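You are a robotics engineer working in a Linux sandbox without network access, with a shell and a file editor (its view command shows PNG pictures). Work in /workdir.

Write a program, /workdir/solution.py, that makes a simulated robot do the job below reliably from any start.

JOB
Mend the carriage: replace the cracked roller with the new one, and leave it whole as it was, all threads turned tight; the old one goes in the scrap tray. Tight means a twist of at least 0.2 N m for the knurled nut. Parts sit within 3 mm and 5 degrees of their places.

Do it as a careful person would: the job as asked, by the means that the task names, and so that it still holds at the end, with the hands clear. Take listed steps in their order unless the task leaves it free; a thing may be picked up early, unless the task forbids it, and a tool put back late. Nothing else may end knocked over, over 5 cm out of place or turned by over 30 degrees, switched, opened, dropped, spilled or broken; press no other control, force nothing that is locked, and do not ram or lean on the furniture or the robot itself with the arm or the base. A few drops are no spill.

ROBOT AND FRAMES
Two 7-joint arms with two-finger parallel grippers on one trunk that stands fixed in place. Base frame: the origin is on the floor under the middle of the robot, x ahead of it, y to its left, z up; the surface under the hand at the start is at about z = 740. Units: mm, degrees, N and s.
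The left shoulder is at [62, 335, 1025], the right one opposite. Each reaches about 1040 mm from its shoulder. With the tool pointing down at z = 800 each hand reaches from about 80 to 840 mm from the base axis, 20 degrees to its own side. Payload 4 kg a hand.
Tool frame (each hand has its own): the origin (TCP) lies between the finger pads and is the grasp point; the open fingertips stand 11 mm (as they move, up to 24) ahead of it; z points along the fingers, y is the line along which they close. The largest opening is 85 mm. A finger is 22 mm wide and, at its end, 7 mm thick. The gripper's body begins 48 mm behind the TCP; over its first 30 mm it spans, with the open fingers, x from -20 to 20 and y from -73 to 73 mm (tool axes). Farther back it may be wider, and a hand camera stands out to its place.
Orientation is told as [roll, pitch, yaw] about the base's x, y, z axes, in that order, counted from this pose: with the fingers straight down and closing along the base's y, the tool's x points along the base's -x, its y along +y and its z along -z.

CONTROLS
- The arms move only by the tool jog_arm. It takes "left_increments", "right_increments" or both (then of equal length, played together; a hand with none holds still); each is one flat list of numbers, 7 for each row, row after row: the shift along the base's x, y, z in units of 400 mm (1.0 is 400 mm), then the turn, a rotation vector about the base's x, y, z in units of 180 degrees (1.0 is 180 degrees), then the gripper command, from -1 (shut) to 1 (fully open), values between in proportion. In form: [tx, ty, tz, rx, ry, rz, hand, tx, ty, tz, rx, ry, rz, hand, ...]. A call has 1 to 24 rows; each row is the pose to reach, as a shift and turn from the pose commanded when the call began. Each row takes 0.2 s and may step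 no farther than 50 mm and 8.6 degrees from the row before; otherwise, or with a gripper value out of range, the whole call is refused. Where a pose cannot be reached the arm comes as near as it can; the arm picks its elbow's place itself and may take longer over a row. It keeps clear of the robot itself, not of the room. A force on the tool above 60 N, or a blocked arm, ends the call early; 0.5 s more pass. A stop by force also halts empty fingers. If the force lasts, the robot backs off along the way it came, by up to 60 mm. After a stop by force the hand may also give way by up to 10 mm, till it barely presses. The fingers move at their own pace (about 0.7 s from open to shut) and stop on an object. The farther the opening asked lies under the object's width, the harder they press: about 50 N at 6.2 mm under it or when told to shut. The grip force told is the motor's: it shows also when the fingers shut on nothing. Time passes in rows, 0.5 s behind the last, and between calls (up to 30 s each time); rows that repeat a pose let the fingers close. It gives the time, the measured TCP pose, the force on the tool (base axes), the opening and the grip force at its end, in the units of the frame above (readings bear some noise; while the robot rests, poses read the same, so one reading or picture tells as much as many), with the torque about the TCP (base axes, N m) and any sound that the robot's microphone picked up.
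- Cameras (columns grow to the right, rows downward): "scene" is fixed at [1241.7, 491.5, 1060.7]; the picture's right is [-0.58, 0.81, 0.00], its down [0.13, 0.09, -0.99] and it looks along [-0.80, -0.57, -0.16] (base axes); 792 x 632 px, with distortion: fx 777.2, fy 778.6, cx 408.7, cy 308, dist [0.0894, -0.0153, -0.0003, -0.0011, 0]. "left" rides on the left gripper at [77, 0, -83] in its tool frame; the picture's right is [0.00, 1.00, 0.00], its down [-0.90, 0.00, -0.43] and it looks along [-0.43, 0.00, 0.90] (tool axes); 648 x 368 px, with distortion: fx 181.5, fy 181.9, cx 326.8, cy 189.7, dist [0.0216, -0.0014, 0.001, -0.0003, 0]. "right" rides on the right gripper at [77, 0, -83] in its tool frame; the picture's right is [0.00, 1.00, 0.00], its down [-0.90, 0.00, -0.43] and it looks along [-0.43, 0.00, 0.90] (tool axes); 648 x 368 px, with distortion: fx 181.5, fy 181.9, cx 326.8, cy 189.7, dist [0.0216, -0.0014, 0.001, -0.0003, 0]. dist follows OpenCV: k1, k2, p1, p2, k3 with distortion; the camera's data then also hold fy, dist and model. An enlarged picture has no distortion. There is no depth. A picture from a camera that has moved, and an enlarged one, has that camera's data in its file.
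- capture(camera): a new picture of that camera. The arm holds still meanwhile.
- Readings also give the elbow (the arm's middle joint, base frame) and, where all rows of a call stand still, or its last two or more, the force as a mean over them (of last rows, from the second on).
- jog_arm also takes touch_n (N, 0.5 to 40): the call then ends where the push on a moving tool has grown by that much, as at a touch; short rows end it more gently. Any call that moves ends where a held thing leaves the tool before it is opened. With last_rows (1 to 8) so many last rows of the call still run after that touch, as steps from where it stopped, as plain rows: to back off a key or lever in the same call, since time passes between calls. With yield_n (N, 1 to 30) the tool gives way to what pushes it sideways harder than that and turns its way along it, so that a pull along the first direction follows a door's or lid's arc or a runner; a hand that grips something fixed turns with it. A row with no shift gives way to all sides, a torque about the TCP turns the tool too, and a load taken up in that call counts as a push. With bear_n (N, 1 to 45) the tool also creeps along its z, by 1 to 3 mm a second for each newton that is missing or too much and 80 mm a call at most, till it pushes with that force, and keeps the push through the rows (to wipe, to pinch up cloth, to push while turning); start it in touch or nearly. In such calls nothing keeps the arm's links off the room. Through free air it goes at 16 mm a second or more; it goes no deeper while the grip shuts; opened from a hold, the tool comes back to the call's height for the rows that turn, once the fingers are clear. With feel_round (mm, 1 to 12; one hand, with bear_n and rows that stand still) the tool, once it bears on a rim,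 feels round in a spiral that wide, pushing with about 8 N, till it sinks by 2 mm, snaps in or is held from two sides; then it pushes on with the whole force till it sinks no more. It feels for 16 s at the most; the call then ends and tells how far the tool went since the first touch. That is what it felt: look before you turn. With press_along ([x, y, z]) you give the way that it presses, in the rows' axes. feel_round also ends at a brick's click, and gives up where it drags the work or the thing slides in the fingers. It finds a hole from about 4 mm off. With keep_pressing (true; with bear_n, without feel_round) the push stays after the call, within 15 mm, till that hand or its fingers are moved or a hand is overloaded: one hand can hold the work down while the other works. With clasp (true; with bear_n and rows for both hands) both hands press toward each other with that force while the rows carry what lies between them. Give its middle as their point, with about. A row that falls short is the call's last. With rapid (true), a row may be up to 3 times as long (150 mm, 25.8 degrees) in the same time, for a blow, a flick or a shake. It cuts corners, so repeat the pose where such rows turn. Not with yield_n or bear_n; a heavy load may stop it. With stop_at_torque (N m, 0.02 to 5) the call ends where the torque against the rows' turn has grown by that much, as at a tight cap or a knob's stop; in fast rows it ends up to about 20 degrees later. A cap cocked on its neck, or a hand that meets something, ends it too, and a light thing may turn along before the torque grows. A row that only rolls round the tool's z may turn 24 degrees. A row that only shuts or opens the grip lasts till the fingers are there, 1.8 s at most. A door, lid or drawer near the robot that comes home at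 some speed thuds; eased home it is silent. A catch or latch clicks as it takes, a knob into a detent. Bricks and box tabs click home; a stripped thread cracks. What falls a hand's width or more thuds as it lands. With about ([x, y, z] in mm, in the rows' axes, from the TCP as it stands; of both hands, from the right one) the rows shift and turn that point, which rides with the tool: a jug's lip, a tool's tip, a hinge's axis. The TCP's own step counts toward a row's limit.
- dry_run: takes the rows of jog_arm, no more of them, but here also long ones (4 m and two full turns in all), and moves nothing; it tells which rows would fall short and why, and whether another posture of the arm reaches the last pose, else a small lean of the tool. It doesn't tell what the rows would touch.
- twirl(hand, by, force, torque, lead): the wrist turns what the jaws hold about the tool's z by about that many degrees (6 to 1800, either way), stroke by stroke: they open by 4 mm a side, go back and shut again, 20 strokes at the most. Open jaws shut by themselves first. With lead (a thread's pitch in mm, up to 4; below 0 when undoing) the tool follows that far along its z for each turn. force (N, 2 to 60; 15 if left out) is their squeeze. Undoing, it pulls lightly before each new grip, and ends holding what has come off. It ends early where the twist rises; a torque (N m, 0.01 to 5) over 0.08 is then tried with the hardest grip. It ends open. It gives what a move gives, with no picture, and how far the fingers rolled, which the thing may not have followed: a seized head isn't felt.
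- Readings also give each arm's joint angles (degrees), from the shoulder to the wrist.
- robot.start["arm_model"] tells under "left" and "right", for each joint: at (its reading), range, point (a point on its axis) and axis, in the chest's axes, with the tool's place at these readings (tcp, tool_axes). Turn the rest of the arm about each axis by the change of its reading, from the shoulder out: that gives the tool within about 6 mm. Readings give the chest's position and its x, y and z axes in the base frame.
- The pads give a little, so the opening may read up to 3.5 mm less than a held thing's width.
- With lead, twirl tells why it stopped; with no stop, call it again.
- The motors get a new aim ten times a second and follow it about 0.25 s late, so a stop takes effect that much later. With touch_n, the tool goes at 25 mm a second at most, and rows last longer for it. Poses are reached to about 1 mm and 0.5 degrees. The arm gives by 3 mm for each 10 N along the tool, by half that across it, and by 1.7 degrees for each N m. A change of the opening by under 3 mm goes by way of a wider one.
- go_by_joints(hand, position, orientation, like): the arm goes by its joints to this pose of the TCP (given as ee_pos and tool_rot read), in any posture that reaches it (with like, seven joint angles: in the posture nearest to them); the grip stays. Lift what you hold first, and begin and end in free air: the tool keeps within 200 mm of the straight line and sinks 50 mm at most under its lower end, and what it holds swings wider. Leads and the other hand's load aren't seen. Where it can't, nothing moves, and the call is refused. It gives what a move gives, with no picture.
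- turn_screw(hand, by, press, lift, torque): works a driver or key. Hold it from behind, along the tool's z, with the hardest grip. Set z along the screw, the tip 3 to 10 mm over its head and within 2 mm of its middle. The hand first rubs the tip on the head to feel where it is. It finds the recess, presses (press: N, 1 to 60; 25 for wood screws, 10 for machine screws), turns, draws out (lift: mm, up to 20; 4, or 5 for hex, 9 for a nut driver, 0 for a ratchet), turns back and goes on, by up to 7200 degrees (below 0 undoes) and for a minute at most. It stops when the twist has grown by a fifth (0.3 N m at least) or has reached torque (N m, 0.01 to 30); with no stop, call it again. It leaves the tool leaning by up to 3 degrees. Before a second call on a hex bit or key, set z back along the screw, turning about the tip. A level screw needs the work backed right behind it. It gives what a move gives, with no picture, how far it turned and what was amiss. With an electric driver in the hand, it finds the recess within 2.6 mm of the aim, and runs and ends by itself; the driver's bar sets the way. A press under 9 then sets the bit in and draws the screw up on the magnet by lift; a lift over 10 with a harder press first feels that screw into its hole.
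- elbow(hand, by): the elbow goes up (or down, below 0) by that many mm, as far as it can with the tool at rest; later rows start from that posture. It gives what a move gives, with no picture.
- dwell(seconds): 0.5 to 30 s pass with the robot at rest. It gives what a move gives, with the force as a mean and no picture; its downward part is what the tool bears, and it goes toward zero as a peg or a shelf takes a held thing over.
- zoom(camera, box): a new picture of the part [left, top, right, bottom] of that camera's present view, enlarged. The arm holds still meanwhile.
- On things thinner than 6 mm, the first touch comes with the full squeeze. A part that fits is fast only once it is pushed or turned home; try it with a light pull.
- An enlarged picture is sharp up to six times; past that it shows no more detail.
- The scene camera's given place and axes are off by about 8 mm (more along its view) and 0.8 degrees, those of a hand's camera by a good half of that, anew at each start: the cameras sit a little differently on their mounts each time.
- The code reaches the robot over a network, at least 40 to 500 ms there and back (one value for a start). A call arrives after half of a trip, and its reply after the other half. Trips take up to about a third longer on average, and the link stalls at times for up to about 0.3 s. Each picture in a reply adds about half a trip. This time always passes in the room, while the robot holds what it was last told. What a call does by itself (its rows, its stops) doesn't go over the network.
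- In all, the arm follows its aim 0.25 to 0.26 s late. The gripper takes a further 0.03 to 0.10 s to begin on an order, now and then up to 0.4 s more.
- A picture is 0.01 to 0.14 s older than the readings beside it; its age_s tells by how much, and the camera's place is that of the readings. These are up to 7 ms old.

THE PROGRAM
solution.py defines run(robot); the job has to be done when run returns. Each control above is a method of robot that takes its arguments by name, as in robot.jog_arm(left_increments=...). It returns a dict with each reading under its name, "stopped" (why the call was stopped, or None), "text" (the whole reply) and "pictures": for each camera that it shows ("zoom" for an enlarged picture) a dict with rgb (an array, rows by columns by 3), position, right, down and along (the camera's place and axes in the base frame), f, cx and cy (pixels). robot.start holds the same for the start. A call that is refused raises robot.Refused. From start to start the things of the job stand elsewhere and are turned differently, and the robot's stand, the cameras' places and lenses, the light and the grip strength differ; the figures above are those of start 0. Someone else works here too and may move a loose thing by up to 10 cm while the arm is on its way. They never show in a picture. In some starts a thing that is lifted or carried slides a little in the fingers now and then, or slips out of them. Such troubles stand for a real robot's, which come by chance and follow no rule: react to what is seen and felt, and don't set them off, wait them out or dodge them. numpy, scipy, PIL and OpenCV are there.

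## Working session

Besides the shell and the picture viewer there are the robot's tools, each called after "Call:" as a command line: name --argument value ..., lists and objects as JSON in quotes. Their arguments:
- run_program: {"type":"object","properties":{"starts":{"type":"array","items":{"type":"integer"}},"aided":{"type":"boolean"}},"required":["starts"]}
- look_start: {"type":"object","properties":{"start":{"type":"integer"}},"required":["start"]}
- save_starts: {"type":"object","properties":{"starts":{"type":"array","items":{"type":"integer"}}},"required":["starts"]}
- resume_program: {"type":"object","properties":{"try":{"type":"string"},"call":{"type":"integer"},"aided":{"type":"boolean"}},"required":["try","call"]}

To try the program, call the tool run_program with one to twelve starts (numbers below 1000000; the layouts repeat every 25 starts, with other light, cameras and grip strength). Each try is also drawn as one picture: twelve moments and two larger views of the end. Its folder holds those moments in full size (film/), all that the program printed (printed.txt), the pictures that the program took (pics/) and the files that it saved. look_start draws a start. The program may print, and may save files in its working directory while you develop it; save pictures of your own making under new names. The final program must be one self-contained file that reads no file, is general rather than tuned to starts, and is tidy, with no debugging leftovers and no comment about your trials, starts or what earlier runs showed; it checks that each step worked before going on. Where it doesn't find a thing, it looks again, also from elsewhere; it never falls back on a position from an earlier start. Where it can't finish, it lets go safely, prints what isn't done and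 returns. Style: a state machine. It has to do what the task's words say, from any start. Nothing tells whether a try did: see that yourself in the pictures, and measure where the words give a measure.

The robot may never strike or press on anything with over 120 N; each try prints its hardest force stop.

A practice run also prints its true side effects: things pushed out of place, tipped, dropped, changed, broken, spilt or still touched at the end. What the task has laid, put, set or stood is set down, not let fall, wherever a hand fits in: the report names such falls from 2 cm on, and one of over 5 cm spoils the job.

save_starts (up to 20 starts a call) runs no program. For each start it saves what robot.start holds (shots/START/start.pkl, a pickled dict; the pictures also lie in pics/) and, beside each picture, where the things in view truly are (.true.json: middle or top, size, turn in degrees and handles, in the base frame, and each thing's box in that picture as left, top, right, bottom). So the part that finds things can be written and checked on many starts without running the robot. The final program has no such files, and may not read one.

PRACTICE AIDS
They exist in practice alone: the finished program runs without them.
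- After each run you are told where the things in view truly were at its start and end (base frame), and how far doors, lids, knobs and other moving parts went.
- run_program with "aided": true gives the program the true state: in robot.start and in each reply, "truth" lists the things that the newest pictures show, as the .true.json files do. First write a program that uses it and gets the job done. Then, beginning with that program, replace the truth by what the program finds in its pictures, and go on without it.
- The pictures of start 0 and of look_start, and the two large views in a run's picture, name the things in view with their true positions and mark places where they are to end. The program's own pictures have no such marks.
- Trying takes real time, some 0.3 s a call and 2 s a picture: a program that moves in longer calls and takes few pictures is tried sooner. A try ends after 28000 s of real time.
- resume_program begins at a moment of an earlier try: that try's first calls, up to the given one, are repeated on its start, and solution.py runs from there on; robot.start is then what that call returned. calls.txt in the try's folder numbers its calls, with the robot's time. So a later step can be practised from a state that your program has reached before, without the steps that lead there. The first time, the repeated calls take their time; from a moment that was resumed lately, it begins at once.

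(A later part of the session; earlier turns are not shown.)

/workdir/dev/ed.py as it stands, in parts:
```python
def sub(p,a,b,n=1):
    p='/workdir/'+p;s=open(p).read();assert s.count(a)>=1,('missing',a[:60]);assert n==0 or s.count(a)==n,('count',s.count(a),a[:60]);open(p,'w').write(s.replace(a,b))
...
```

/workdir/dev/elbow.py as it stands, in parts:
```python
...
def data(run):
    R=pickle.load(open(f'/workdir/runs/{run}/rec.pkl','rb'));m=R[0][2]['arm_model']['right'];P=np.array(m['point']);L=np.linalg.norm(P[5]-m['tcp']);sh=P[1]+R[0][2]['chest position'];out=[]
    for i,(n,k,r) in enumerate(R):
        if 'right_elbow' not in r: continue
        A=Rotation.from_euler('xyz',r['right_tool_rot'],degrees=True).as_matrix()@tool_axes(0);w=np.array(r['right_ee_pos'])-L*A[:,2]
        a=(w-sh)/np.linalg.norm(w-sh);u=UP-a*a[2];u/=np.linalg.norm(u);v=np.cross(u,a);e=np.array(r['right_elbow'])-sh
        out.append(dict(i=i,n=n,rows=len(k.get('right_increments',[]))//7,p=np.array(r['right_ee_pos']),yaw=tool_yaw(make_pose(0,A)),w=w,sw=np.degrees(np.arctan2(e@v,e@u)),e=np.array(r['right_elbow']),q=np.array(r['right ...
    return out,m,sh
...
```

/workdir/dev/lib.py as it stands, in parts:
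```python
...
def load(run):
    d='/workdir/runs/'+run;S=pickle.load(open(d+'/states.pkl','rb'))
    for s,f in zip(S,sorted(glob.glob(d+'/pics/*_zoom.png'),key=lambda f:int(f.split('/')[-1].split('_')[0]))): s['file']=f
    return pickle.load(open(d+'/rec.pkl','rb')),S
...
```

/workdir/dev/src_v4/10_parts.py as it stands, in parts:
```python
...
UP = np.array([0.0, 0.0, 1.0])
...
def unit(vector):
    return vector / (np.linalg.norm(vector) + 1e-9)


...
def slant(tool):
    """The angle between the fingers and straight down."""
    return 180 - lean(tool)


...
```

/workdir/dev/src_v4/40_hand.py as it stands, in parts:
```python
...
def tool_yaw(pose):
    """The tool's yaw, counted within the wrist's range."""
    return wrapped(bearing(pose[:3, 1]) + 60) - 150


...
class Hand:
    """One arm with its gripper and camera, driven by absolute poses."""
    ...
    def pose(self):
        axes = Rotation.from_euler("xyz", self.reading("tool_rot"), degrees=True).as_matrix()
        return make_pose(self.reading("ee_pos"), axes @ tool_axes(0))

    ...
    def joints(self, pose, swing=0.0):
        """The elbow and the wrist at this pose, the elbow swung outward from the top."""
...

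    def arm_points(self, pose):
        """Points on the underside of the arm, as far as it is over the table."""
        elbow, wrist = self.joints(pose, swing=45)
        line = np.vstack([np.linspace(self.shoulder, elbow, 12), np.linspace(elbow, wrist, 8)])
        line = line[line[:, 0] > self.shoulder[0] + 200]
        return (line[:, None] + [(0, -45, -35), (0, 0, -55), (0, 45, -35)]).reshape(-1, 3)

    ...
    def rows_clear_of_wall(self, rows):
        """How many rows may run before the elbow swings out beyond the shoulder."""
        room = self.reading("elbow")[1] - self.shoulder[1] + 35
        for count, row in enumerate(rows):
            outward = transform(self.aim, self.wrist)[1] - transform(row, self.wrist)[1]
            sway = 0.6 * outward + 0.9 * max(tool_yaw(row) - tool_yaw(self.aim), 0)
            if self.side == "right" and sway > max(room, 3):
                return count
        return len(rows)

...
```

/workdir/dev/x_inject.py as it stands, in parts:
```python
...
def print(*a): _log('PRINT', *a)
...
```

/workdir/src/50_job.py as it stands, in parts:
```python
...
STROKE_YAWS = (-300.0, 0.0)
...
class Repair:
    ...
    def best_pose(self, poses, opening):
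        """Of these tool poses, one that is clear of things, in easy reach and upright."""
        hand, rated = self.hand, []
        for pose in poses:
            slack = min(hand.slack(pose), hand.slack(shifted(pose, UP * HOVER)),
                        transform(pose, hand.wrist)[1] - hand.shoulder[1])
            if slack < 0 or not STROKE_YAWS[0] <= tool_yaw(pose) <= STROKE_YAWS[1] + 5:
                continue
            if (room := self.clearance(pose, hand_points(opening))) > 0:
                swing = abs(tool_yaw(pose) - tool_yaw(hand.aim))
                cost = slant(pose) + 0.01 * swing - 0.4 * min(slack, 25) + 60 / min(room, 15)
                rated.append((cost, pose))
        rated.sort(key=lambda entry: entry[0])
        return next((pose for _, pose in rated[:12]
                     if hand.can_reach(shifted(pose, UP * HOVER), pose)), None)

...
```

```bash
cd /workdir && cat > dev/bend.py <<'EOF'
exec(open('/workdir/dev/lib.py').read())
np.set_printoptions(precision=0)
st=pickle.load(open('shots/0/start.pkl','rb'))
class Rb: start=st
h=Hand(Rb,'right');print(h.links,h.wrist,h.shoulder, st['arm_model']['right']['range'])
rows=[]
for d in sorted(glob.glob('runs/02[0-9]_*')+glob.glob('runs/017_*')):
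    try: R=pickle.load(open(d+'/rec.pkl','rb'))
    except Exception: continue
    last=-9
    for i,(n,k,r) in enumerate(R):
        if 'right_elbow' not in r: continue
        h.reply=r;p=h.pose;e,w=h.joints(p);f=unit(w-e);side=unit(np.cross(UP,w-h.shoulder));inw=np.cross(side,f)
        z=p[:3,2];b=np.degrees(np.arctan2(z@inw,z@f));sd=np.degrees(np.arcsin(z@side));span=np.linalg.norm(w-h.shoulder)
        J=np.array(r['right_joint angles'])
        if b<15 or J[5]<10 or span<320:
            if i-last>8: print(d[5:],i,p[:3,3],'slant %.0f span %.0f bend %.0f side %.0f'%(slant(p),span,b,sd),'elb',np.array(r['right_elbow']),J); last=i
EOF
python3 dev/bend.py | grep -v 022_start158 | cut -c1-190 | head -70
```

```text
[421. 314.] [  -0.   -0. -310.] [  57. -334. 1025.] [[-175.0, 175.0], [-126.0, 126.0], [-175.0, 175.0], [2.0, 145.0], [-175.0, 175.0], [-117.0, 117.0], [-175.0, 175.0]]
017_start50 305 [ 449. -132.  767.] slant 18 span 374 bend 8 side -13 elb [ 227. -124. 1349.] [ 53.  39.  24. 123. -15.   8. -32.]
017_start51 262 [570. -44. 811.] slant 26 span 460 bend 10 side 6 elb [ 330. -260. 1341.] [ 15.  42. -16. 104.  23.  10.  -7.]
017_start52 263 [382. -69. 807.] slant 18 span 335 bend 5 side -4 elb [ 208. -187. 1395.] [ 46.  29.   6. 129.  11.   4. -22.]
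017_start57 44 [ 910. -113. 1051.] slant 59 span 641 bend 13 side 1 elb [ 361. -244. 1306.] [ 17.  48.   7.  61. -25.  13. 157.]
017_start57 339 [ 305. -177.  811.] slant 0 span 310 bend 23 side -0 elb [ 192. -225. 1410.] [ 40.  24.  10. 134. -10.  23.  43.]
017_start57 353 [ 276. -228.  915.] slant 0 span 314 bend 45 side 0 elb [  70. -322. 1445.] [  69.    1.   45.  134.   -1.   45. -142.]
017_start57 651 [ 274. -228.  915.] slant 0 span 314 bend 45 side -0 elb [  75. -329. 1445.] [  28.    2.    3.  133.    0.   45. -145.]
017_start58 367 [400. 110. 914.] slant 38 span 414 bend 6 side -20 elb [  66. -119. 1385.] [ 91.  30.  38. 115.   7.   7. -90.]
021_start107 49 [ 759. -116.  915.] slant 40 span 550 bend 13 side 0 elb [ 329. -249. 1344.] [ 18.  42.   2.  85.  -7.  13. 140.]
021_start107 717 [ 276. -229.  914.] slant 0 span 314 bend 45 side -0 elb [ 147.   55. 1174.] [ 80.  68. 130. 134. -47.  99. -54.]
021_start76 455 [ 516. -169.  807.] slant 26 span 369 bend 1 side -11 elb [ 244. -175. 1369.] [ 41.  35.  20. 123. -43.   0.  16.]
021_start76 570 [507.  95. 770.] slant 26 span 501 bend 13 side -12 elb [ 184.  -23. 1282.] [ 69.  52.  32.  97. -41.  16.   5.]
021_start76 997 [572.  74. 807.] slant 58 span 535 bend 8 side 54 elb [ 453. -423. 1140.] [-13.  75. -54.  88. -16.  21. 101.]
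021_start76 1132 [751.  52. 917.] slant 45 span 589 bend 13 side 2 elb [ 334. -188. 1310.] [ 28.  47.   0.  76. -12.  12.  53.]
021_start77 220 [659.  57. 808.] slant 58 span 588 bend 13 side -53 elb [ 120.   80. 1083.] [ 83.  82.  68.  78. -20.  27. -68.]
021_start77 497 [ 468. -126.  794.] slant 19 span 381 bend 10 side -10 elb [ 275. -224. 1371.] [ 27.  35.  -8. 120.  59.  18.  91.]
021_start77 508 [353. -62. 795.] slant 19 span 342 bend 10 side -15 elb [ 206. -163. 1381.] [ 50.  32.  -6. 128.  65.  20.  64.]
021_start77 524 [ 354. -153.  795.] slant 19 span 276 bend -1 side -12 elb [ 212. -201. 1397.] [ 42.  28.  -1. 140.  99.  13.  40.]
021_start77 558 [ 527. -196.  794.] slant 19 span 402 bend 11 side -7 elb [ 312. -304. 1361.] [  7.  38. -18. 116.  62.  20. 102.]
021_start78 95 [596.  28. 914.] slant 40 span 470 bend 5 side 0 elb [ 255. -213. 1379.] [ 32.  33.  -2. 103.   5.   4.  33.]
021_start78 104 [608.  16. 779.] slant 58 span 400 bend -51 side 2 elb [ 392. -196. 1249.] [ 23.  58. -11. 117.  -1. -52.  11.]
021_start80 194 [494. 127. 808.] slant 58 span 481 bend -10 side 50 elb [ 459. -412. 1126.] [-10.  77. -61.  99.   9.   5.  75.]
021_start80 261 [786.  35. 809.] slant 58 span 597 bend -9 side -31 elb [ 256.   25. 1140.] [ 62.  74.  51.  75. -38.   1. -23.]
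021_start83 294 [ 277. -109.  851.] slant 10 span 310 bend 24 side 8 elb [ 188. -298. 1421.] [ 17.  19. -25. 133.  -0.  24.  51.]
021_start84 125 [475. -23. 915.] slant 37 span 366 bend -0 side -6 elb [ 160. -217. 1418.] [ 51.  21.  15. 124. -32.  -0. -33.]
021_start84 372 [521. -51. 809.] slant 58 span 354 bend -38 side -44 elb [ 269.  -74. 1284.] [  52.   52.   -4.  126.  123.   59. -175.]
021_start84 571 [682.  24. 810.] slant 42 span 519 bend -3 side -9 elb [ 305. -116. 1290.] [ 42.  51.  14.  93. -14.  -4.  -3.]
021_start84 701 [584.  26. 915.] slant 39 span 470 bend 8 side -10 elb [ 205. -148. 1377.] [ 53.  33.  21. 104. -14.   8.  39.]
021_start84 721 [553. -31. 810.] slant 32 span 439 bend 3 side 16 elb [ 344. -301. 1332.] [  7.  43. -23. 109. -20.   4. -20.]
021_start84 1109 [476. -24. 915.] slant 38 span 360 bend -2 side -6 elb [ 159. -214. 1416.] [ 51.  21.  14. 125. -16.  -3. -45.]
021_start86 574 [578.  58. 806.] slant 58 span 456 bend -26 side -41 elb [ 121.   41. 1216.] [ 82.  62.  42. 107. -50. -19. -13.]
021_start86 584 [580.  56. 778.] slant 58 span 459 bend -29 side -40 elb [ 141.   45. 1198.] [ 79.  65.  38. 106. -48. -22. -15.]
022_start107 116 [ 506. -100.  808.] slant 58 span 413 bend 5 side -58 elb [-39.  79. 988.] [105.  94.  86. 116. -73.  33. -27.]
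022_start107 151 [415. -36. 916.] slant 38 span 368 bend 15 side -32 elb [ -11.  -88. 1362.] [108.  36.  70. 124. -21.  15.  20.]
022_start107 160 [518.   0. 811.] slant 22 span 460 bend 15 side 0 elb [ 413. -338. 1257.] [   0.   57.  -61.  104.   83.   46. -126.]
022_start107 361 [624.  -2. 916.] slant 38 span 488 bend 10 side -2 elb [ 260. -210. 1377.] [32. 34.  2. 99.  1.  9. 38.]
022_start107 570 [ 306. -176.  811.] slant 0 span 310 bend 23 side -0 elb [ 103.  -10. 1292.] [ 85.  50.  82. 135. -63.  57. -75.]
022_start107 1069 [650. -39. 808.] slant 58 span 474 bend -21 side -43 elb [ 147.   59. 1158.] [ 79.  71.  57. 104. -13.  -6. -59.]
022_start107 1176 [480. -21. 915.] slant 40 span 377 bend 2 side 23 elb [ 272. -375. 1383.] [-10.  32. -46. 120.  -2.   3.  67.]
022_start107 1185 [494. -35. 764.] slant 58 span 331 bend -56 side 39 elb [ 429. -335. 1226.] [  0.  62. -16. 129.  41. -55.  20.]
022_start107 1240 [ 275. -228.  915.] slant 0 span 314 bend 45 side 0 elb [  73. -327. 1446.] [  51.    1.   26.  134.   -1.   45. -143.]
022_start156 368 [ 496. -121.  805.] slant 18 span 402 bend 12 side -2 elb [ 270. -221. 1372.] [ 29.  34.   3. 117.   0.  12.  -7.]
022_start156 729 [658. -40. 808.] slant 58 span 533 bend 3 side -53 elb [ 144.   67. 1134.] [ 79.  74.  59.  91.   6.  17. -88.]
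022_start159 348 [665.  66. 810.] slant 42 span 521 bend -4 side -3 elb [ 325. -143. 1291.] [ 36.  51.   3.  92. -14.  -5.   9.]
022_start77 407 [ 451. -134.  807.] slant 26 span 343 bend 2 side 18 elb [ 306. -372. 1362.] [ -9.  37. -31. 127. -16.   2.  63.]
022_start79 270 [433. -14. 915.] slant 40 span 340 bend -3 side 20 elb [ 250. -364. 1397.] [ -8.  28. -47. 127. -14.  -3.  74.]
022_start79 416 [446.  53. 914.] slant 37 span 398 bend 4 side 13 elb [ 240. -278. 1400.] [ 18.  27. -26. 117. -24.   5. -20.]
022_start80 98 [381.  55. 783.] slant 58 span 440 bend 14 side -58 elb [  47.   26. 1243.] [  93.   58.   16.  110.   74.   47. -160.]
022_start80 200 [533. 106. 917.] slant 36 span 489 bend 13 side 3 elb [ 234. -189. 1378.] [ 40.  33.  -1.  99. -15.  12. -43.]
022_start80 265 [526. 133. 914.] slant 40 span 491 bend 9 side 13 elb [ 271. -207. 1367.] [ 31.  36. -10.  98. -41.  12.  88.]
022_start80 275 [539. 132. 810.] slant 32 span 516 bend 10 side -8 elb [ 181.  -25. 1288.] [ 69.  51.  36.  94. -64.  19. 104.]
022_start80 717 [605.  48. 808.] slant 58 span 482 bend -19 side -43 elb [  95.   65. 1169.] [ 86.  69.  54. 102. -48.  -6. -23.]
```

```bash
cd /workdir; cat dev/elbow.py
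```

```text
exec(open('/workdir/dev/lib.py').read())
np.set_printoptions(precision=0)
def data(run):
    R=pickle.load(open(f'/workdir/runs/{run}/rec.pkl','rb'));m=R[0][2]['arm_model']['right'];P=np.array(m['point']);L=np.linalg.norm(P[5]-m['tcp']);sh=P[1]+R[0][2]['chest position'];out=[]
    for i,(n,k,r) in enumerate(R):
        if 'right_elbow' not in r: continue
        A=Rotation.from_euler('xyz',r['right_tool_rot'],degrees=True).as_matrix()@tool_axes(0);w=np.array(r['right_ee_pos'])-L*A[:,2]
        a=(w-sh)/np.linalg.norm(w-sh);u=UP-a*a[2];u/=np.linalg.norm(u);v=np.cross(u,a);e=np.array(r['right_elbow'])-sh
        out.append(dict(i=i,n=n,rows=len(k.get('right_increments',[]))//7,p=np.array(r['right_ee_pos']),yaw=tool_yaw(make_pose(0,A)),w=w,sw=np.degrees(np.arctan2(e@v,e@u)),e=np.array(r['right_elbow']),q=np.array(r['right_joint angles']),T=make_pose(r['right_ee_pos'],A),k=k,r=r))
    return out,m,sh
if __name__=='__main__':
    D,m,sh=data(sys.argv[1]);prev=None
    for d in D:
        if int(sys.argv[2])<=d['i']<=int(sys.argv[3]) and (prev is None or abs(d['sw']-prev['sw'])>1.5): print(d['i'],d['rows'],d['w'],'yaw %.0f sw %.0f ey %.0f'%(d['yaw'],d['sw'],d['e'][1]),d['q'])
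        prev=d
```

View /workdir/runs/022_start158/film/04_391s.png

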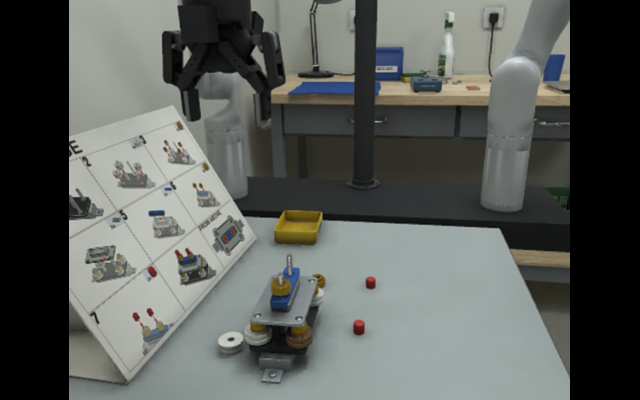

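```bash
cd /workdir && cat > /tmp/e.py <<'EOF'
exec(open('dev/ed.py').read())
H='src/40_hand.py';J='src/50_job.py'
sub(H,'''    def arm_points(self, pose):''','''    def is_cramped(self, pose):
        """Whether the wrist would have to bend backward, which throws the elbow down and out."""
        elbow, wrist = self.joints(pose)
        inward = np.cross(unit(np.cross(UP, wrist - self.shoulder)), unit(wrist - elbow))
        return pose[:3, 2] @ inward < -0.05

    def arm_points(self, pose):''')
sub(H,'''            sway = 0.6 * outward + 0.9 * max(tool_yaw(row) - tool_yaw(self.aim), 0)
''','''            sway = (0.6 * outward + 0.9 * max(tool_yaw(row) - tool_yaw(self.aim), 0)
                    + 100 * max(row[1, 2] - self.aim[1, 2], 0))
''')
sub(J,'''            if slack < 0 or not STROKE_YAWS[0] <= tool_yaw(pose) <= STROKE_YAWS[1] + 5:
                continue''','''            in_range = STROKE_YAWS[0] <= tool_yaw(pose) <= STROKE_YAWS[1] + 5
            if slack < 0 or not in_range or hand.is_cramped(pose):
                continue''')
EOF
python3 /tmp/e.py; sh dev/build.sh dev/x_inject.py; python3 dev/names.py; timeout 500 python3 dev/t1.py | tail -20; python3 - <<'EOF'
exec(open('/workdir/dev/elbow.py').read().split("if __name__")[0])
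for run,a,b in (('021_start76',990,1000),('021_start80',188,200),('022_start107',1172,1188)):
    D,m,sh=data(run)
    for d in D:
        if a<=d['i']<=b: print(run,d['i'],d['n'],d['rows'],d['p'],'w',d['w'],'zy %.2f yaw %.0f sw %.0f'%(d['T'][1,2],d['yaw'],d['sw']),d['e'],d['q'])
EOF
```

```text
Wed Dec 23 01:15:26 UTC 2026
unused globals ['run']
unknown attrs ['Refused', 'dry_run', 'elbow', 'fun', 'integers', 'jog_arm', 'start', 'value', 'x', 'zoom']
unused methods [] unread attrs set()
long lines []
0 [0, 0, 0, 0, 0, 0, 0, 0, 18] zmax [157, 157, 157, 157, 157, 161, 108, 107, 70] len [334, 331, 288, 319, 368, 208, 300, 393, 529] 3s
1 [0, 0, 0, 0, 0, 0, 4, 0, 26] zmax [157, 157, 157, 157, 157, 161, 108, 107, 80] len [331, 328, 352, 424, 436, 220, 365, 389, 486] 3s
2 [0, 0, 0, 0, 0, 0, 0, 0, 18] zmax [157, 157, 157, 157, 157, 161, 108, 107, 69] len [355, 341, 402, 395, 454, 210, 320, 378, 435] 3s
3 [0, 0, 0, 0, 0, 0, 0, 0, 0] zmax [157, 157, 157, 157, 157, 161, 108, 107, 113] len [331, 342, 331, 400, 418, 211, 410, 484, 352] 3s
4 [0, 0, 0, 0, 0, 0, 0, 0, 0] zmax [157, 157, 157, 157, 157, 161, 108, 107, 113] len [331, 331, 311, 324, 361, 211, 310, 472, 401] 3s
5 [0, 0, 0, 0, 0, 0, 0, 0, 0] zmax [157, 157, 157, 157, 157, 161, 108, 107, 113] len [376, 336, 336, 439, 489, 296, 188, 429, 253] 3s
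6 [0, 0, 0, 0, 0, 0, 0, 0, 18] zmax [157, 157, 157, 157, 157, 161, 108, 107, 70] len [331, 331, 311, 371, 389, 208, 321, 506, 354] 3s
7 [0, 0, 0, 0, 0, 0, 0, 0, 0] zmax [157, 157, 157, 157, 157, 161, 108, 107, 113] len [331, 323, 311, 309, 370, 223, 291, 569, 386] 3s
8 [0, 0, 0, 0, 0, 0, 0, 0, 0] zmax [157, 157, 157, 157, 157, 161, 108, 107, 113] len [331, 333, 338, 329, 346, 212, 427, 642, 447] 3s
9 [0, 0, 0, 0, 0, 0, 4, 0, 42] zmax [157, 157, 157, 157, 157, 161, 108, 107, 69] len [331, 343, 311, 393, 362, 222, 419, 490, 528] 3s
10 [0, 0, 0, 0, 0, 0, 0, 0, 0] zmax [157, 157, 157, 157, 157, 161, 108, 107, 113] len [331, 331, 311, 306, 302, 220, 288, 447, 615] 3s
11 [0, 0, 0, 0, 0, 0, 0, 0, 26] zmax [157, 157, 157, 157, 157, 161, 108, 107, 70] len [331, 331, 342, 325, 387, 210, 304, 413, 565] 3s
021_start76 991 jog_arm 14 [602. 144. 915.] w [ 578.  122. 1223.] zy 0.07 yaw -120 sw -14 [ 354.  -99. 1216.] [39. 63. -9. 27.  8. 85. 17.]
021_start76 994 jog_arm 15 [520. 122. 915.] w [ 518.  121. 1225.] zy 0.00 yaw -30 sw -23 [ 340. -134. 1271.] [ 36.  55. -24.  47.  20.  81.  96.]
021_start76 997 jog_arm 22 [572.  74. 807.] w [ 568. -189.  971.] zy 0.85 yaw -91 sw -52 [ 453. -423. 1140.] [-13.  75. -54.  88. -16.  21. 101.]
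021_start76 999 jog_arm 6 [572.  75. 793.] w [ 569. -187.  957.] zy 0.85 yaw -91 sw -54 [ 456. -426. 1127.] [-13.  77. -54.  87. -16.  21. 101.]
021_start76 1000 jog_arm 2 [572.  75. 793.] w [ 569. -187.  957.] zy 0.85 yaw -91 sw -54 [ 456. -426. 1127.] [-13.  77. -54.  87. -16.  21. 101.]
021_start80 188 jog_arm 14 [524. 199. 914.] w [ 511.  182. 1223.] zy 0.05 yaw -120 sw -20 [ 331.  -73. 1224.] [ 44.  62. -20.  30.  18.  86.   6.]
021_start80 191 jog_arm 14 [442. 175. 915.] w [ 443.  174. 1225.] zy 0.00 yaw -30 sw -31 [ 326. -114. 1271.] [ 40.  55. -35.  50.  28.  81.  83.]
021_start80 194 jog_arm 22 [494. 127. 808.] w [ 491. -136.  972.] zy 0.85 yaw -91 sw -60 [ 459. -412. 1126.] [-10.  77. -61.  99.   9.   5.  75.]
021_start80 196 jog_arm 8 [495. 128. 784.] w [ 492. -135.  948.] zy 0.85 yaw -91 sw -61 [ 462. -408. 1103.] [-10.  80. -60.  98.  10.   4.  76.]
021_start80 197 jog_arm 5 [495. 128. 763.] w [ 492. -135.  927.] zy 0.85 yaw -91 sw -62 [ 468. -406. 1083.] [-10.  83. -60.  98.  12.   4.  77.]
021_start80 198 jog_arm 1 [495. 128. 763.] w [ 492. -135.  927.] zy 0.85 yaw -91 sw -62 [ 470. -406. 1081.] [-10.  83. -60.  98.  12.   4.  77.]
021_start80 200 jog_arm 3 [494. 128. 777.] w [ 492. -135.  941.] zy 0.85 yaw -91 sw -62 [ 467. -409. 1096.] [-10.  81. -60.  98.  11.   4.  76.]
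022_start107 1173 jog_arm 14 [452.  10. 916.] w [ 452.   11. 1225.] zy -0.00 yaw -30 sw -23 [ 308. -237. 1355.] [ 22.  39. -34.  82.  23.  66.  91.]
022_start107 1176 jog_arm 13 [480. -21. 915.] w [ 382. -193. 1153.] zy 0.56 yaw -97 sw -24 [ 272. -375. 1383.] [-10.  32. -46. 120.  -2.   3.  67.]
022_start107 1177 elbow 0 [481. -21. 915.] w [ 383. -193. 1153.] zy 0.56 yaw -97 sw -15 [ 253. -333. 1401.] [  0.  27. -30. 120. -74.  10. 136.]
022_start107 1178 jog_arm 4 [490. -31. 916.] w [ 368. -243. 1106.] zy 0.68 yaw -114 sw -59 [ 360. -525. 1249.] [-31.  59. -77. 128. -50. -26. 115.]
022_start107 1179 elbow 0 [489. -31. 916.] w [ 368. -242. 1107.] zy 0.68 yaw -114 sw -16 [ 275. -356. 1387.] [ -5.  32. -28. 128.  53. -26.  -2.]
022_start107 1180 jog_arm 4 [494. -36. 843.] w [ 363. -264. 1008.] zy 0.74 yaw -120 sw -16 [ 370. -350. 1311.] [ -2.  48. -19. 132.  43. -46.  11.]
022_start107 1181 jog_arm 5 [494. -36. 809.] w [ 364. -264.  974.] zy 0.73 yaw -120 sw -15 [ 397. -339. 1277.] [ -1.  53. -17. 131.  41. -50.  15.]
022_start107 1183 jog_arm 8 [494. -35. 783.] w [ 364. -262.  948.] zy 0.73 yaw -120 sw -16 [ 414. -336. 1249.] [  0.  58. -16. 130.  40. -53.  18.]
022_start107 1184 jog_arm 5 [494. -35. 764.] w [ 364. -262.  929.] zy 0.73 yaw -120 sw -15 [ 426. -333. 1229.] [  1.  61. -15. 129.  40. -55.  20.]
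022_start107 1185 jog_arm 1 [494. -35. 764.] w [ 364. -263.  927.] zy 0.74 yaw -120 sw -16 [ 429. -335. 1226.] [  0.  62. -16. 129.  41. -55.  20.]
022_start107 1187 jog_arm 3 [494. -35. 778.] w [ 364. -263.  942.] zy 0.74 yaw -120 sw -16 [ 421. -337. 1241.] [ -0.  59. -16. 130.  41. -54.  18.]
```

```bash
cd /workdir && sed -i 's/+ 100 \* max(row\[1, 2\]/+ 200 * max(row[1, 2]/' src/40_hand.py && grep -n "200 \* max" src/40_hand.py && sh dev/build.sh dev/x_inject.py
```

```text
153:                    + 200 * max(row[1, 2] - self.aim[1, 2], 0))
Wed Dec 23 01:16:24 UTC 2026
```

Call:
run_program --starts '[158,80,160,161,175,177]' --aided true

```text
start 158: the program ran to its end; ended at 2578 s after 1253 calls; force stops 0; side effects: none; picture: runs/023_start158/film.png
truly, at the start (base frame, mm): roller middle [656.0, -126.0, 747.0], turned 43.0 degrees; brass collar middle [668.0, -30.0, 789.0], turned -180.0 degrees; roller middle [572.0, -30.0, 775.0], turned -180.0 degrees; brass collar middle [572.0, -30.0, 789.0], turned -180.0 degrees; roller middle [668.0, -84.0, 775.0], turned -180.0 degrees; brass collar middle [668.0, -84.0, 789.0], turned -180.0 degrees; roller middle [572.0, -84.0, 775.0], turned -180.0 degrees; brass collar middle [572.0, -84.0, 789.0], turned -180.0 degrees; carriage cover middle [620.0, -57.0, 804.0], turned -180.0 degrees; belt clamp middle [620.0, -57.0, 817.0], turned -180.0 degrees; knurled nut middle [647.0, -57.0, 830.0], turned -180.0 degrees; thread cap middle [647.0, -57.0, 852.0], turned -180.0 degrees; knurled nut middle [593.0, -57.0, 830.0], turned -180.0 degrees; thread cap middle [593.0, -57.0, 852.0], turned -180.0 degrees; cracked roller middle [668.0, -30.0, 775.0], turned -180.0 degrees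; scrap tray top [277.0, -108.0, 744.0], turned -178.0 degrees
truly, at the end (base frame, mm): roller middle [668.0, -30.0, 775.0], turned 13.0 degrees; brass collar middle [668.0, -30.0, 789.0], turned 170.0 degrees; roller middle [572.0, -30.0, 775.0], turned -180.0 degrees; brass collar middle [572.0, -30.0, 789.0], turned -180.0 degrees; roller middle [668.0, -84.0, 775.0], turned -180.0 degrees; brass collar middle [668.0, -84.0, 789.0], turned -180.0 degrees; roller middle [572.0, -84.0, 775.0], turned -180.0 degrees; brass collar middle [572.0, -84.0, 789.0], turned -180.0 degrees; carriage cover middle [621.0, -57.0, 804.0], turned 180.0 degrees; belt clamp middle [620.0, -57.0, 817.0], turned -180.0 degrees; knurled nut middle [533.0, 90.0, 753.0], turned 87.0 degrees; thread cap middle [647.0, -57.0, 852.0], turned -176.0 degrees; knurled nut middle [593.0, -57.0, 830.0], turned -90.0 degrees; thread cap middle [593.0, -57.0, 852.0], turned -102.0 degrees; cracked roller middle [277.0, -108.0, 751.0], turned 121.0 degrees; scrap tray top [277.0, -107.0, 744.0], turned -178.0 degrees
lost knurled nut

start 80: the program ran to its end; ended at 2534 s after 1270 calls; force stops 0; side effects: none; picture: runs/023_start80/film.png
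truly, at the start (base frame, mm): roller middle [620.0, 90.0, 747.0], turned -63.0 degrees; brass collar middle [668.0, -30.0, 789.0], turned -180.0 degrees; roller middle [572.0, -30.0, 775.0], turned -180.0 degrees; brass collar middle [572.0, -30.0, 789.0], turned -180.0 degrees; roller middle [668.0, -84.0, 775.0], turned -180.0 degrees; brass collar middle [668.0, -84.0, 789.0], turned -180.0 degrees; roller middle [572.0, -84.0, 775.0], turned -180.0 degrees; brass collar middle [572.0, -84.0, 789.0], turned -180.0 degrees; carriage cover middle [620.0, -57.0, 804.0], turned -180.0 degrees; belt clamp middle [620.0, -57.0, 817.0], turned -180.0 degrees; knurled nut middle [647.0, -57.0, 830.0], turned -180.0 degrees; thread cap middle [647.0, -57.0, 852.0], turned -180.0 degrees; knurled nut middle [593.0, -57.0, 830.0], turned -180.0 degrees; thread cap middle [593.0, -57.0, 852.0], turned -180.0 degrees; cracked roller middle [668.0, -30.0, 775.0], turned -180.0 degrees; scrap tray top [406.0, -47.0, 744.0], turned 166.0 degrees
truly, at the end (base frame, mm): roller middle [668.0, -30.0, 775.0], turned -142.0 degrees; brass collar middle [668.0, -29.0, 789.0], turned -146.0 degrees; roller middle [572.0, -30.0, 775.0], turned -180.0 degrees; brass collar middle [572.0, -30.0, 789.0], turned -180.0 degrees; roller middle [668.0, -84.0, 775.0], turned -180.0 degrees; brass collar middle [668.0, -84.0, 789.0], turned -180.0 degrees; roller middle [572.0, -84.0, 775.0], turned -180.0 degrees; brass collar middle [572.0, -84.0, 789.0], turned -180.0 degrees; carriage cover middle [621.0, -57.0, 804.0], turned 180.0 degrees; belt clamp middle [620.0, -56.0, 817.0], turned 180.0 degrees; knurled nut middle [647.0, -57.0, 830.0], turned 166.0 degrees; thread cap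 middle [647.0, -57.0, 852.0], turned 174.0 degrees; knurled nut middle [593.0, -57.0, 830.0], turned -95.0 degrees; thread cap middle [593.0, -57.0, 852.0], turned -112.0 degrees; cracked roller middle [405.0, -47.0, 751.0], turned -159.0 degrees; scrap tray top [406.0, -47.0, 744.0], turned 166.0 degrees

start 160: the program ran to its end; ended at 1883 s after 891 calls; force stops 0; side effects: none; picture: runs/023_start160/film.png
truly, at the start (base frame, mm): roller middle [552.0, -173.0, 747.0], turned -80.0 degrees; brass collar middle [668.0, -80.0, 789.0], turned -180.0 degrees; roller middle [572.0, -80.0, 775.0], turned -180.0 degrees; brass collar middle [572.0, -80.0, 789.0], turned -180.0 degrees; roller middle [668.0, -134.0, 775.0], turned -180.0 degrees; brass collar middle [668.0, -134.0, 789.0], turned -180.0 degrees; roller middle [572.0, -134.0, 775.0], turned -180.0 degrees; brass collar middle [572.0, -134.0, 789.0], turned -180.0 degrees; carriage cover middle [620.0, -107.0, 804.0], turned -180.0 degrees; belt clamp middle [620.0, -107.0, 817.0], turned -180.0 degrees; knurled nut middle [647.0, -107.0, 830.0], turned -180.0 degrees; thread cap middle [647.0, -107.0, 852.0], turned -180.0 degrees; knurled nut middle [593.0, -107.0, 830.0], turned -180.0 degrees; thread cap middle [593.0, -107.0, 852.0], turned -180.0 degrees; cracked roller middle [668.0, -80.0, 775.0], turned -180.0 degrees; scrap tray top [427.0, -150.0, 744.0], turned -158.0 degrees
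truly, at the end (base frame, mm): roller middle [668.0, -79.0, 775.0], turned -120.0 degrees; brass collar middle [668.0, -80.0, 789.0], turned 170.0 degrees; roller middle [572.0, -80.0, 775.0], turned -180.0 degrees; brass collar middle [572.0, -80.0, 789.0], turned -180.0 degrees; roller middle [668.0, -134.0, 775.0], turned -180.0 degrees; roller middle [572.0, -134.0, 775.0], turned -180.0 degrees; brass collar middle [572.0, -134.0, 789.0], turned -180.0 degrees; carriage cover middle [620.0, -106.0, 804.0], turned -180.0 degrees; belt clamp middle [619.0, -107.0, 817.0], turned 180.0 degrees; knurled nut middle [647.0, -107.0, 830.0], turned 35.0 degrees; thread cap middle [647.0, -107.0, 852.0], turned 31.0 degrees; knurled nut middle [593.0, -107.0, 830.0], turned -2.0 degrees; thread cap middle [593.0, -107.0, 852.0], turned 175.0 degrees; cracked roller middle [440.0, -137.0, 751.0], turned -123.0 degrees; scrap tray top [427.0, -150.0, 744.0], turned -158.0 degrees; scrap tray middle [427.0, -150.0, 755.0], turned -158.0 degrees

start 161: the program ran to its end; ended at 2293 s after 1307 calls; force stops 0; side effects: none; picture: runs/023_start161/film.png
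truly, at the start (base frame, mm): roller middle [845.0, -100.0, 747.0], turned 158.0 degrees; brass collar middle [668.0, -80.0, 789.0], turned -180.0 degrees; roller middle [572.0, -80.0, 775.0], turned -180.0 degrees; brass collar middle [572.0, -80.0, 789.0], turned -180.0 degrees; roller middle [668.0, -134.0, 775.0], turned -180.0 degrees; brass collar middle [668.0, -134.0, 789.0], turned -180.0 degrees; roller middle [572.0, -134.0, 775.0], turned -180.0 degrees; brass collar middle [572.0, -134.0, 789.0], turned -180.0 degrees; carriage cover middle [620.0, -107.0, 804.0], turned -180.0 degrees; belt clamp middle [620.0, -107.0, 817.0], turned -180.0 degrees; knurled nut middle [647.0, -107.0, 830.0], turned -180.0 degrees; thread cap middle [647.0, -107.0, 852.0], turned -180.0 degrees; knurled nut middle [593.0, -107.0, 830.0], turned -180.0 degrees; thread cap middle [593.0, -107.0, 852.0], turned -180.0 degrees; cracked roller middle [668.0, -80.0, 775.0], turned -180.0 degrees; scrap tray top [405.0, -11.0, 744.0], turned -159.0 degrees
truly, at the end (base frame, mm): roller middle [668.0, -80.0, 775.0], turned 155.0 degrees; brass collar middle [668.0, -80.0, 789.0], turned 151.0 degrees; roller middle [572.0, -80.0, 775.0], turned 179.0 degrees; brass collar middle [572.0, -80.0, 789.0], turned 179.0 degrees; roller middle [668.0, -134.0, 775.0], turned -180.0 degrees; brass collar middle [668.0, -134.0, 789.0], turned -180.0 degrees; roller middle [572.0, -134.0, 775.0], turned -180.0 degrees; brass collar middle [572.0, -134.0, 789.0], turned -180.0 degrees; carriage cover middle [618.0, -33.0, 760.0], turned -176.0 degrees; belt clamp middle [565.0, -28.0, 745.0], turned 180.0 degrees; knurled nut middle [514.0, -5.0, 748.0], turned 61.0 degrees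; thread cap middle [510.0, 47.0, 748.0], turned -180.0 degrees; knurled nut middle [559.0, 100.0, 748.0], turned 61.0 degrees; thread cap middle [498.0, 101.0, 748.0], turned -180.0 degrees; cracked roller middle [404.0, -10.0, 751.0], turned 112.0 degrees; scrap tray top [405.0, -11.0, 744.0], turned -159.0 degrees
lost belt clamp

start 175: the program ran to its end; ended at 2964 s after 1341 calls; force stops 0; side effects: none; picture: runs/023_start175/film.png
truly, at the start (base frame, mm): roller middle [822.0, -137.0, 747.0], turned -26.0 degrees; brass collar middle [668.0, -80.0, 789.0], turned -180.0 degrees; roller middle [572.0, -80.0, 775.0], turned -180.0 degrees; brass collar middle [572.0, -80.0, 789.0], turned -180.0 degrees; roller middle [668.0, -134.0, 775.0], turned -180.0 degrees; brass collar middle [668.0, -134.0, 789.0], turned -180.0 degrees; roller middle [572.0, -134.0, 775.0], turned -180.0 degrees; brass collar middle [572.0, -134.0, 789.0], turned -180.0 degrees; carriage cover middle [620.0, -107.0, 804.0], turned -180.0 degrees; belt clamp middle [620.0, -107.0, 817.0], turned -180.0 degrees; knurled nut middle [647.0, -107.0, 830.0], turned -180.0 degrees; thread cap middle [647.0, -107.0, 852.0], turned -180.0 degrees; knurled nut middle [593.0, -107.0, 830.0], turned -180.0 degrees; thread cap middle [593.0, -107.0, 852.0], turned -180.0 degrees; cracked roller middle [668.0, -80.0, 775.0], turned -180.0 degrees; scrap tray top [432.0, 37.0, 744.0], turned -86.0 degrees
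truly, at the end (base frame, mm): roller middle [668.0, -79.0, 775.0], turned -126.0 degrees; brass collar middle [668.0, -80.0, 789.0], turned -121.0 degrees; roller middle [572.0, -80.0, 775.0], turned -176.0 degrees; brass collar middle [572.0, -80.0, 789.0], turned -176.0 degrees; roller middle [668.0, -134.0, 775.0], turned -180.0 degrees; brass collar middle [668.0, -134.0, 789.0], turned -180.0 degrees; roller middle [572.0, -134.0, 775.0], turned -180.0 degrees; brass collar middle [572.0, -134.0, 789.0], turned -180.0 degrees; carriage cover middle [620.0, -107.0, 804.0], turned 180.0 degrees; belt clamp middle [620.0, -107.0, 817.0], turned 180.0 degrees; knurled nut middle [647.0, -107.0, 830.0], turned 44.0 degrees; thread cap middle [647.0, -107.0, 852.0], turned -57.0 degrees; knurled nut middle [593.0, -107.0, 830.0], turned -111.0 degrees; thread cap middle [593.0, -107.0, 852.0], turned 59.0 degrees; cracked roller middle [432.0, 37.0, 751.0], turned -117.0 degrees; scrap tray top [432.0, 37.0, 744.0], turned -86.0 degrees

start 177: the program ran to its end; ended at 2408 s after 1152 calls; force stops 0; side effects: none; picture: runs/023_start177/film.png
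truly, at the start (base frame, mm): roller middle [759.0, 66.0, 747.0], turned -43.0 degrees; brass collar middle [668.0, -30.0, 789.0], turned -180.0 degrees; roller middle [572.0, -30.0, 775.0], turned -180.0 degrees; brass collar middle [572.0, -30.0, 789.0], turned -180.0 degrees; roller middle [668.0, -84.0, 775.0], turned -180.0 degrees; brass collar middle [668.0, -84.0, 789.0], turned -180.0 degrees; roller middle [572.0, -84.0, 775.0], turned -180.0 degrees; brass collar middle [572.0, -84.0, 789.0], turned -180.0 degrees; carriage cover middle [620.0, -57.0, 804.0], turned -180.0 degrees; belt clamp middle [620.0, -57.0, 817.0], turned -180.0 degrees; knurled nut middle [647.0, -57.0, 830.0], turned -180.0 degrees; thread cap middle [647.0, -57.0, 852.0], turned -180.0 degrees; knurled nut middle [593.0, -57.0, 830.0], turned -180.0 degrees; thread cap middle [593.0, -57.0, 852.0], turned -180.0 degrees; cracked roller middle [668.0, -30.0, 775.0], turned -180.0 degrees; scrap tray top [441.0, 35.0, 744.0], turned -177.0 degrees
truly, at the end (base frame, mm): roller middle [668.0, -29.0, 775.0], turned 33.0 degrees; brass collar middle [668.0, -30.0, 789.0], turned -146.0 degrees; roller middle [572.0, -29.0, 775.0], turned 178.0 degrees; brass collar middle [572.0, -29.0, 789.0], turned 178.0 degrees; roller middle [668.0, -84.0, 775.0], turned -180.0 degrees; brass collar middle [668.0, -84.0, 789.0], turned -180.0 degrees; roller middle [572.0, -84.0, 775.0], turned -180.0 degrees; brass collar middle [572.0, -84.0, 789.0], turned -180.0 degrees; carriage cover middle [612.0, -24.0, 817.0], turned -172.0 degrees; belt clamp middle [483.0, -83.0, 747.0], turned -174.0 degrees; knurled nut middle [649.0, 23.0, 748.0], turned 65.0 degrees; thread cap middle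 [430.0, 256.0, 748.0], turned 169.0 degrees; knurled nut middle [589.0, 39.0, 748.0], turned 56.0 degrees; thread cap middle [450.0, -55.0, 748.0], turned -171.0 degrees; cracked roller middle [440.0, 35.0, 751.0], turned -157.0 degrees; scrap tray top [441.0, 35.0, 744.0], turned -177.0 degrees
lost thread cap
lost cover
```

```bash
cd /workdir; for s in 158 161 177; do echo == $s; grep -E "^ *[0-9.]* *(DROP|LAND|SAVED|LOST|PRINT)" runs/023_start$s/log.txt | grep -v injected| cut -c1-150; done | head -190; for s in 80 160 175; do echo == $s; grep -E "^(SAVED|LOST|PRINT)" runs/023_start$s/log.txt | grep -v -e injected -e "setbacks [12] "| cut -c1-150; done; grep -c DROP runs/023*/log.txt; grep -c leant runs/023*/log.txt
```

```text
== 158
DROP thread cap TABLE from [-27.1  90.4 112.6]
LAND thread cap [-19.4  96.9   8. ] tilt 0
SAVED thread cap setbacks 1 took 54
DROP knurled nut TABLE from [-163.2   51.    43. ]
LAND knurled nut [-162.4   37.9   13. ] tilt 90
SAVED knurled nut setbacks 4 took 229
DROP knurled nut TABLE from [ 28.2  90.  118. ]
LAND knurled nut [ 26.6 114.9   8. ] tilt 180
PRINT park: stopped in row 16 (right hand): the held thing left the tool; the commanded pose is now the measured one
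PRINT grasp: the knurled nut is not where it was
PRINT lift: the knurled nut has left the fingers
LOST knurled nut
PRINT lost knurled nut
DROP belt clamp TABLE from [  0.6  18.  124.3]
LAND belt clamp [ 1.6 28.9 72. ] tilt 91
SAVED belt clamp setbacks 3 took 158
DROP cracked roller TRAY from [-274.3  -18.    43.5]
LAND cracked roller [-262.4  -12.1    7. ] tilt 0
SAVED cracked roller setbacks 1 took 109
DROP cover SEAT from [ -5.6 111.3  74.3]
LAND cover [ -3.4 120.9  17. ] tilt 16
SAVED cover setbacks 3 took 148
DROP belt clamp SEAT from [ -0.1  90.  118.4]
LAND belt clamp [-10.4  95.9   5. ] tilt 0
SAVED belt clamp setbacks 1 took 93
DROP thread cap SEAT from [ 27.    7.2 129.6]
LAND thread cap [27.6 53.9  8. ] tilt 0
PRINT grasp: the thread cap is not where it was
SAVED thread cap setbacks 2 took 222
DROP thread cap SEAT from [-24.5 120.3  43. ]
LAND thread cap [-22.4 132.9   8. ] tilt 0
SAVED thread cap setbacks 1 took 91
PRINT The carriage is mended; the cracked roller is in the scrap tray.
== 161
DROP belt clamp TABLE from [-68.2  74.3  43.4]
LAND belt clamp [-53.5  78.3   5. ] tilt 0
SAVED belt clamp setbacks 1 took 46
DROP cover TABLE from [  1.5 127.5  39.3]
LAND cover [ -1.5 109.3  14. ] tilt 11
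SAVED cover setbacks 2 took 98
DROP brass collar TABLE from [59.4 41.5 75.3]
LAND brass collar [48.5 26.3 49. ] tilt 0
SAVED brass collar setbacks 1 took 97
DROP cracked roller TRAY from [80.7 83.5 52.5]
LAND cracked roller [90.5 82.3  7. ] tilt 0
SAVED cracked roller setbacks 1 took 141
DROP new roller SEAT from [225.4   6.9  28.6]
LAND new roller [222.5   4.3   7. ] tilt 0
SAVED new roller setbacks 2 took 181
DROP brass collar SEAT from [79.1 82.4 43.5]
LAND brass collar [75.5 82.3  7. ] tilt 0
SAVED brass collar setbacks 1 took 123
DROP cover SEAT from [ -0.    7.2 129.6]
LAND cover [-1.5 73.3 20. ] tilt 159
PRINT inventory: the belt clamp is not in view
PRINT inventory: the belt clamp is not in view
PRINT inventory: the belt clamp is not in view
PRINT inventory: the belt clamp is not in view
LOST belt clamp
PRINT lost belt clamp
PRINT Not done: the cover is not found, to be put in the carriage.
PRINT Not done: the belt clamp is not found, to be put in the carriage.
PRINT Not done: the knurled nut is on the table, to be put in the carriage.
PRINT Not done: the knurled nut is on the table, to be put in the carriage.
PRINT Not done: the thread cap is on the table, to be put in the carriage.
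PRINT Not done: the thread cap is on the table, to be put in the carriage.
== 177
DROP thread cap TABLE from [ 26.7  89.4 112.5]
LAND thread cap [-190.   312.6    8. ] tilt 0
PRINT inventory: the thread cap is not in view
PRINT inventory: the thread cap is not in view
PRINT inventory: the thread cap is not in view
PRINT inventory: the thread cap is not in view
LOST thread cap
PRINT lost thread cap
DROP knurled nut TABLE from [-27.4  90.   81. ]
LAND knurled nut [-31.   95.6   8. ] tilt 0
SAVED knurled nut setbacks 1 took 54
DROP knurled nut TABLE from [ 25.9  90.  138.3]
LAND knurled nut [29.  79.6  8. ] tilt 0
SAVED knurled nut setbacks 1 took 52
DROP belt clamp TABLE from [-142.4  -47.2   43.2]
LAND belt clamp [-137.   -26.4    7. ] tilt 8
SAVED belt clamp setbacks 1 took 53
DROP cover TABLE from [ 0.  90.  58.5]
LAND cover [ 1.  89.6 24. ] tilt 0
SAVED cover setbacks 2 took 116
DROP brass collar TABLE from [94.5 84.5 66.9]
LAND brass collar [123.  112.6   7. ] tilt 0
SAVED brass collar setbacks 1 took 87
DROP new roller SEAT from [-72.7 130.7  41.6]
LAND new roller [-76.  132.6  17. ] tilt 90
SAVED new roller setbacks 3 took 219
DROP cover SEAT from [ -0.    1.8 129.2]
LAND cover [-8.  32.6 77. ] tilt 117
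PRINT inventory: the cover is not in view
PRINT inventory: the cover is not in view
PRINT inventory: the cover is not in view
PRINT inventory: the cover is not in view
LOST cover
PRINT lost cover
PRINT Not done: the cover is not found, to be put in the carriage.
PRINT Not done: the belt clamp is on the table, to be put in the carriage.
PRINT Not done: the knurled nut is on the table, to be put in the carriage.
PRINT Not done: the knurled nut is on the table, to be put in the carriage.
PRINT Not done: the thread cap is on the table, to be put in the carriage.
== 80
SAVED thread cap setbacks 4 took 221
SAVED thread cap setbacks 3 took 152
SAVED knurled nut setbacks 3 took 173
SAVED knurled nut setbacks 4 took 397
PRINT The carriage is mended; the cracked roller is in the scrap tray.
== 160
SAVED thread cap setbacks 3 took 168
SAVED knurled nut setbacks 4 took 221
PRINT The carriage is mended; the cracked roller is in the scrap tray.
== 175
SAVED knurled nut setbacks 4 took 261
SAVED thread cap setbacks 3 took 212
SAVED thread cap setbacks 5 took 359
PRINT The carriage is mended; the cracked roller is in the scrap tray.
runs/023_start158/log.txt:9
runs/023_start160/log.txt:8
runs/023_start161/log.txt:7
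runs/023_start175/log.txt:11
runs/023_start177/log.txt:8
runs/023_start80/log.txt:10
runs/023_start158/log.txt:0
runs/023_start160/log.txt:3
runs/023_start161/log.txt:0
runs/023_start175/log.txt:0
runs/023_start177/log.txt:0
runs/023_start80/log.txt:0
```

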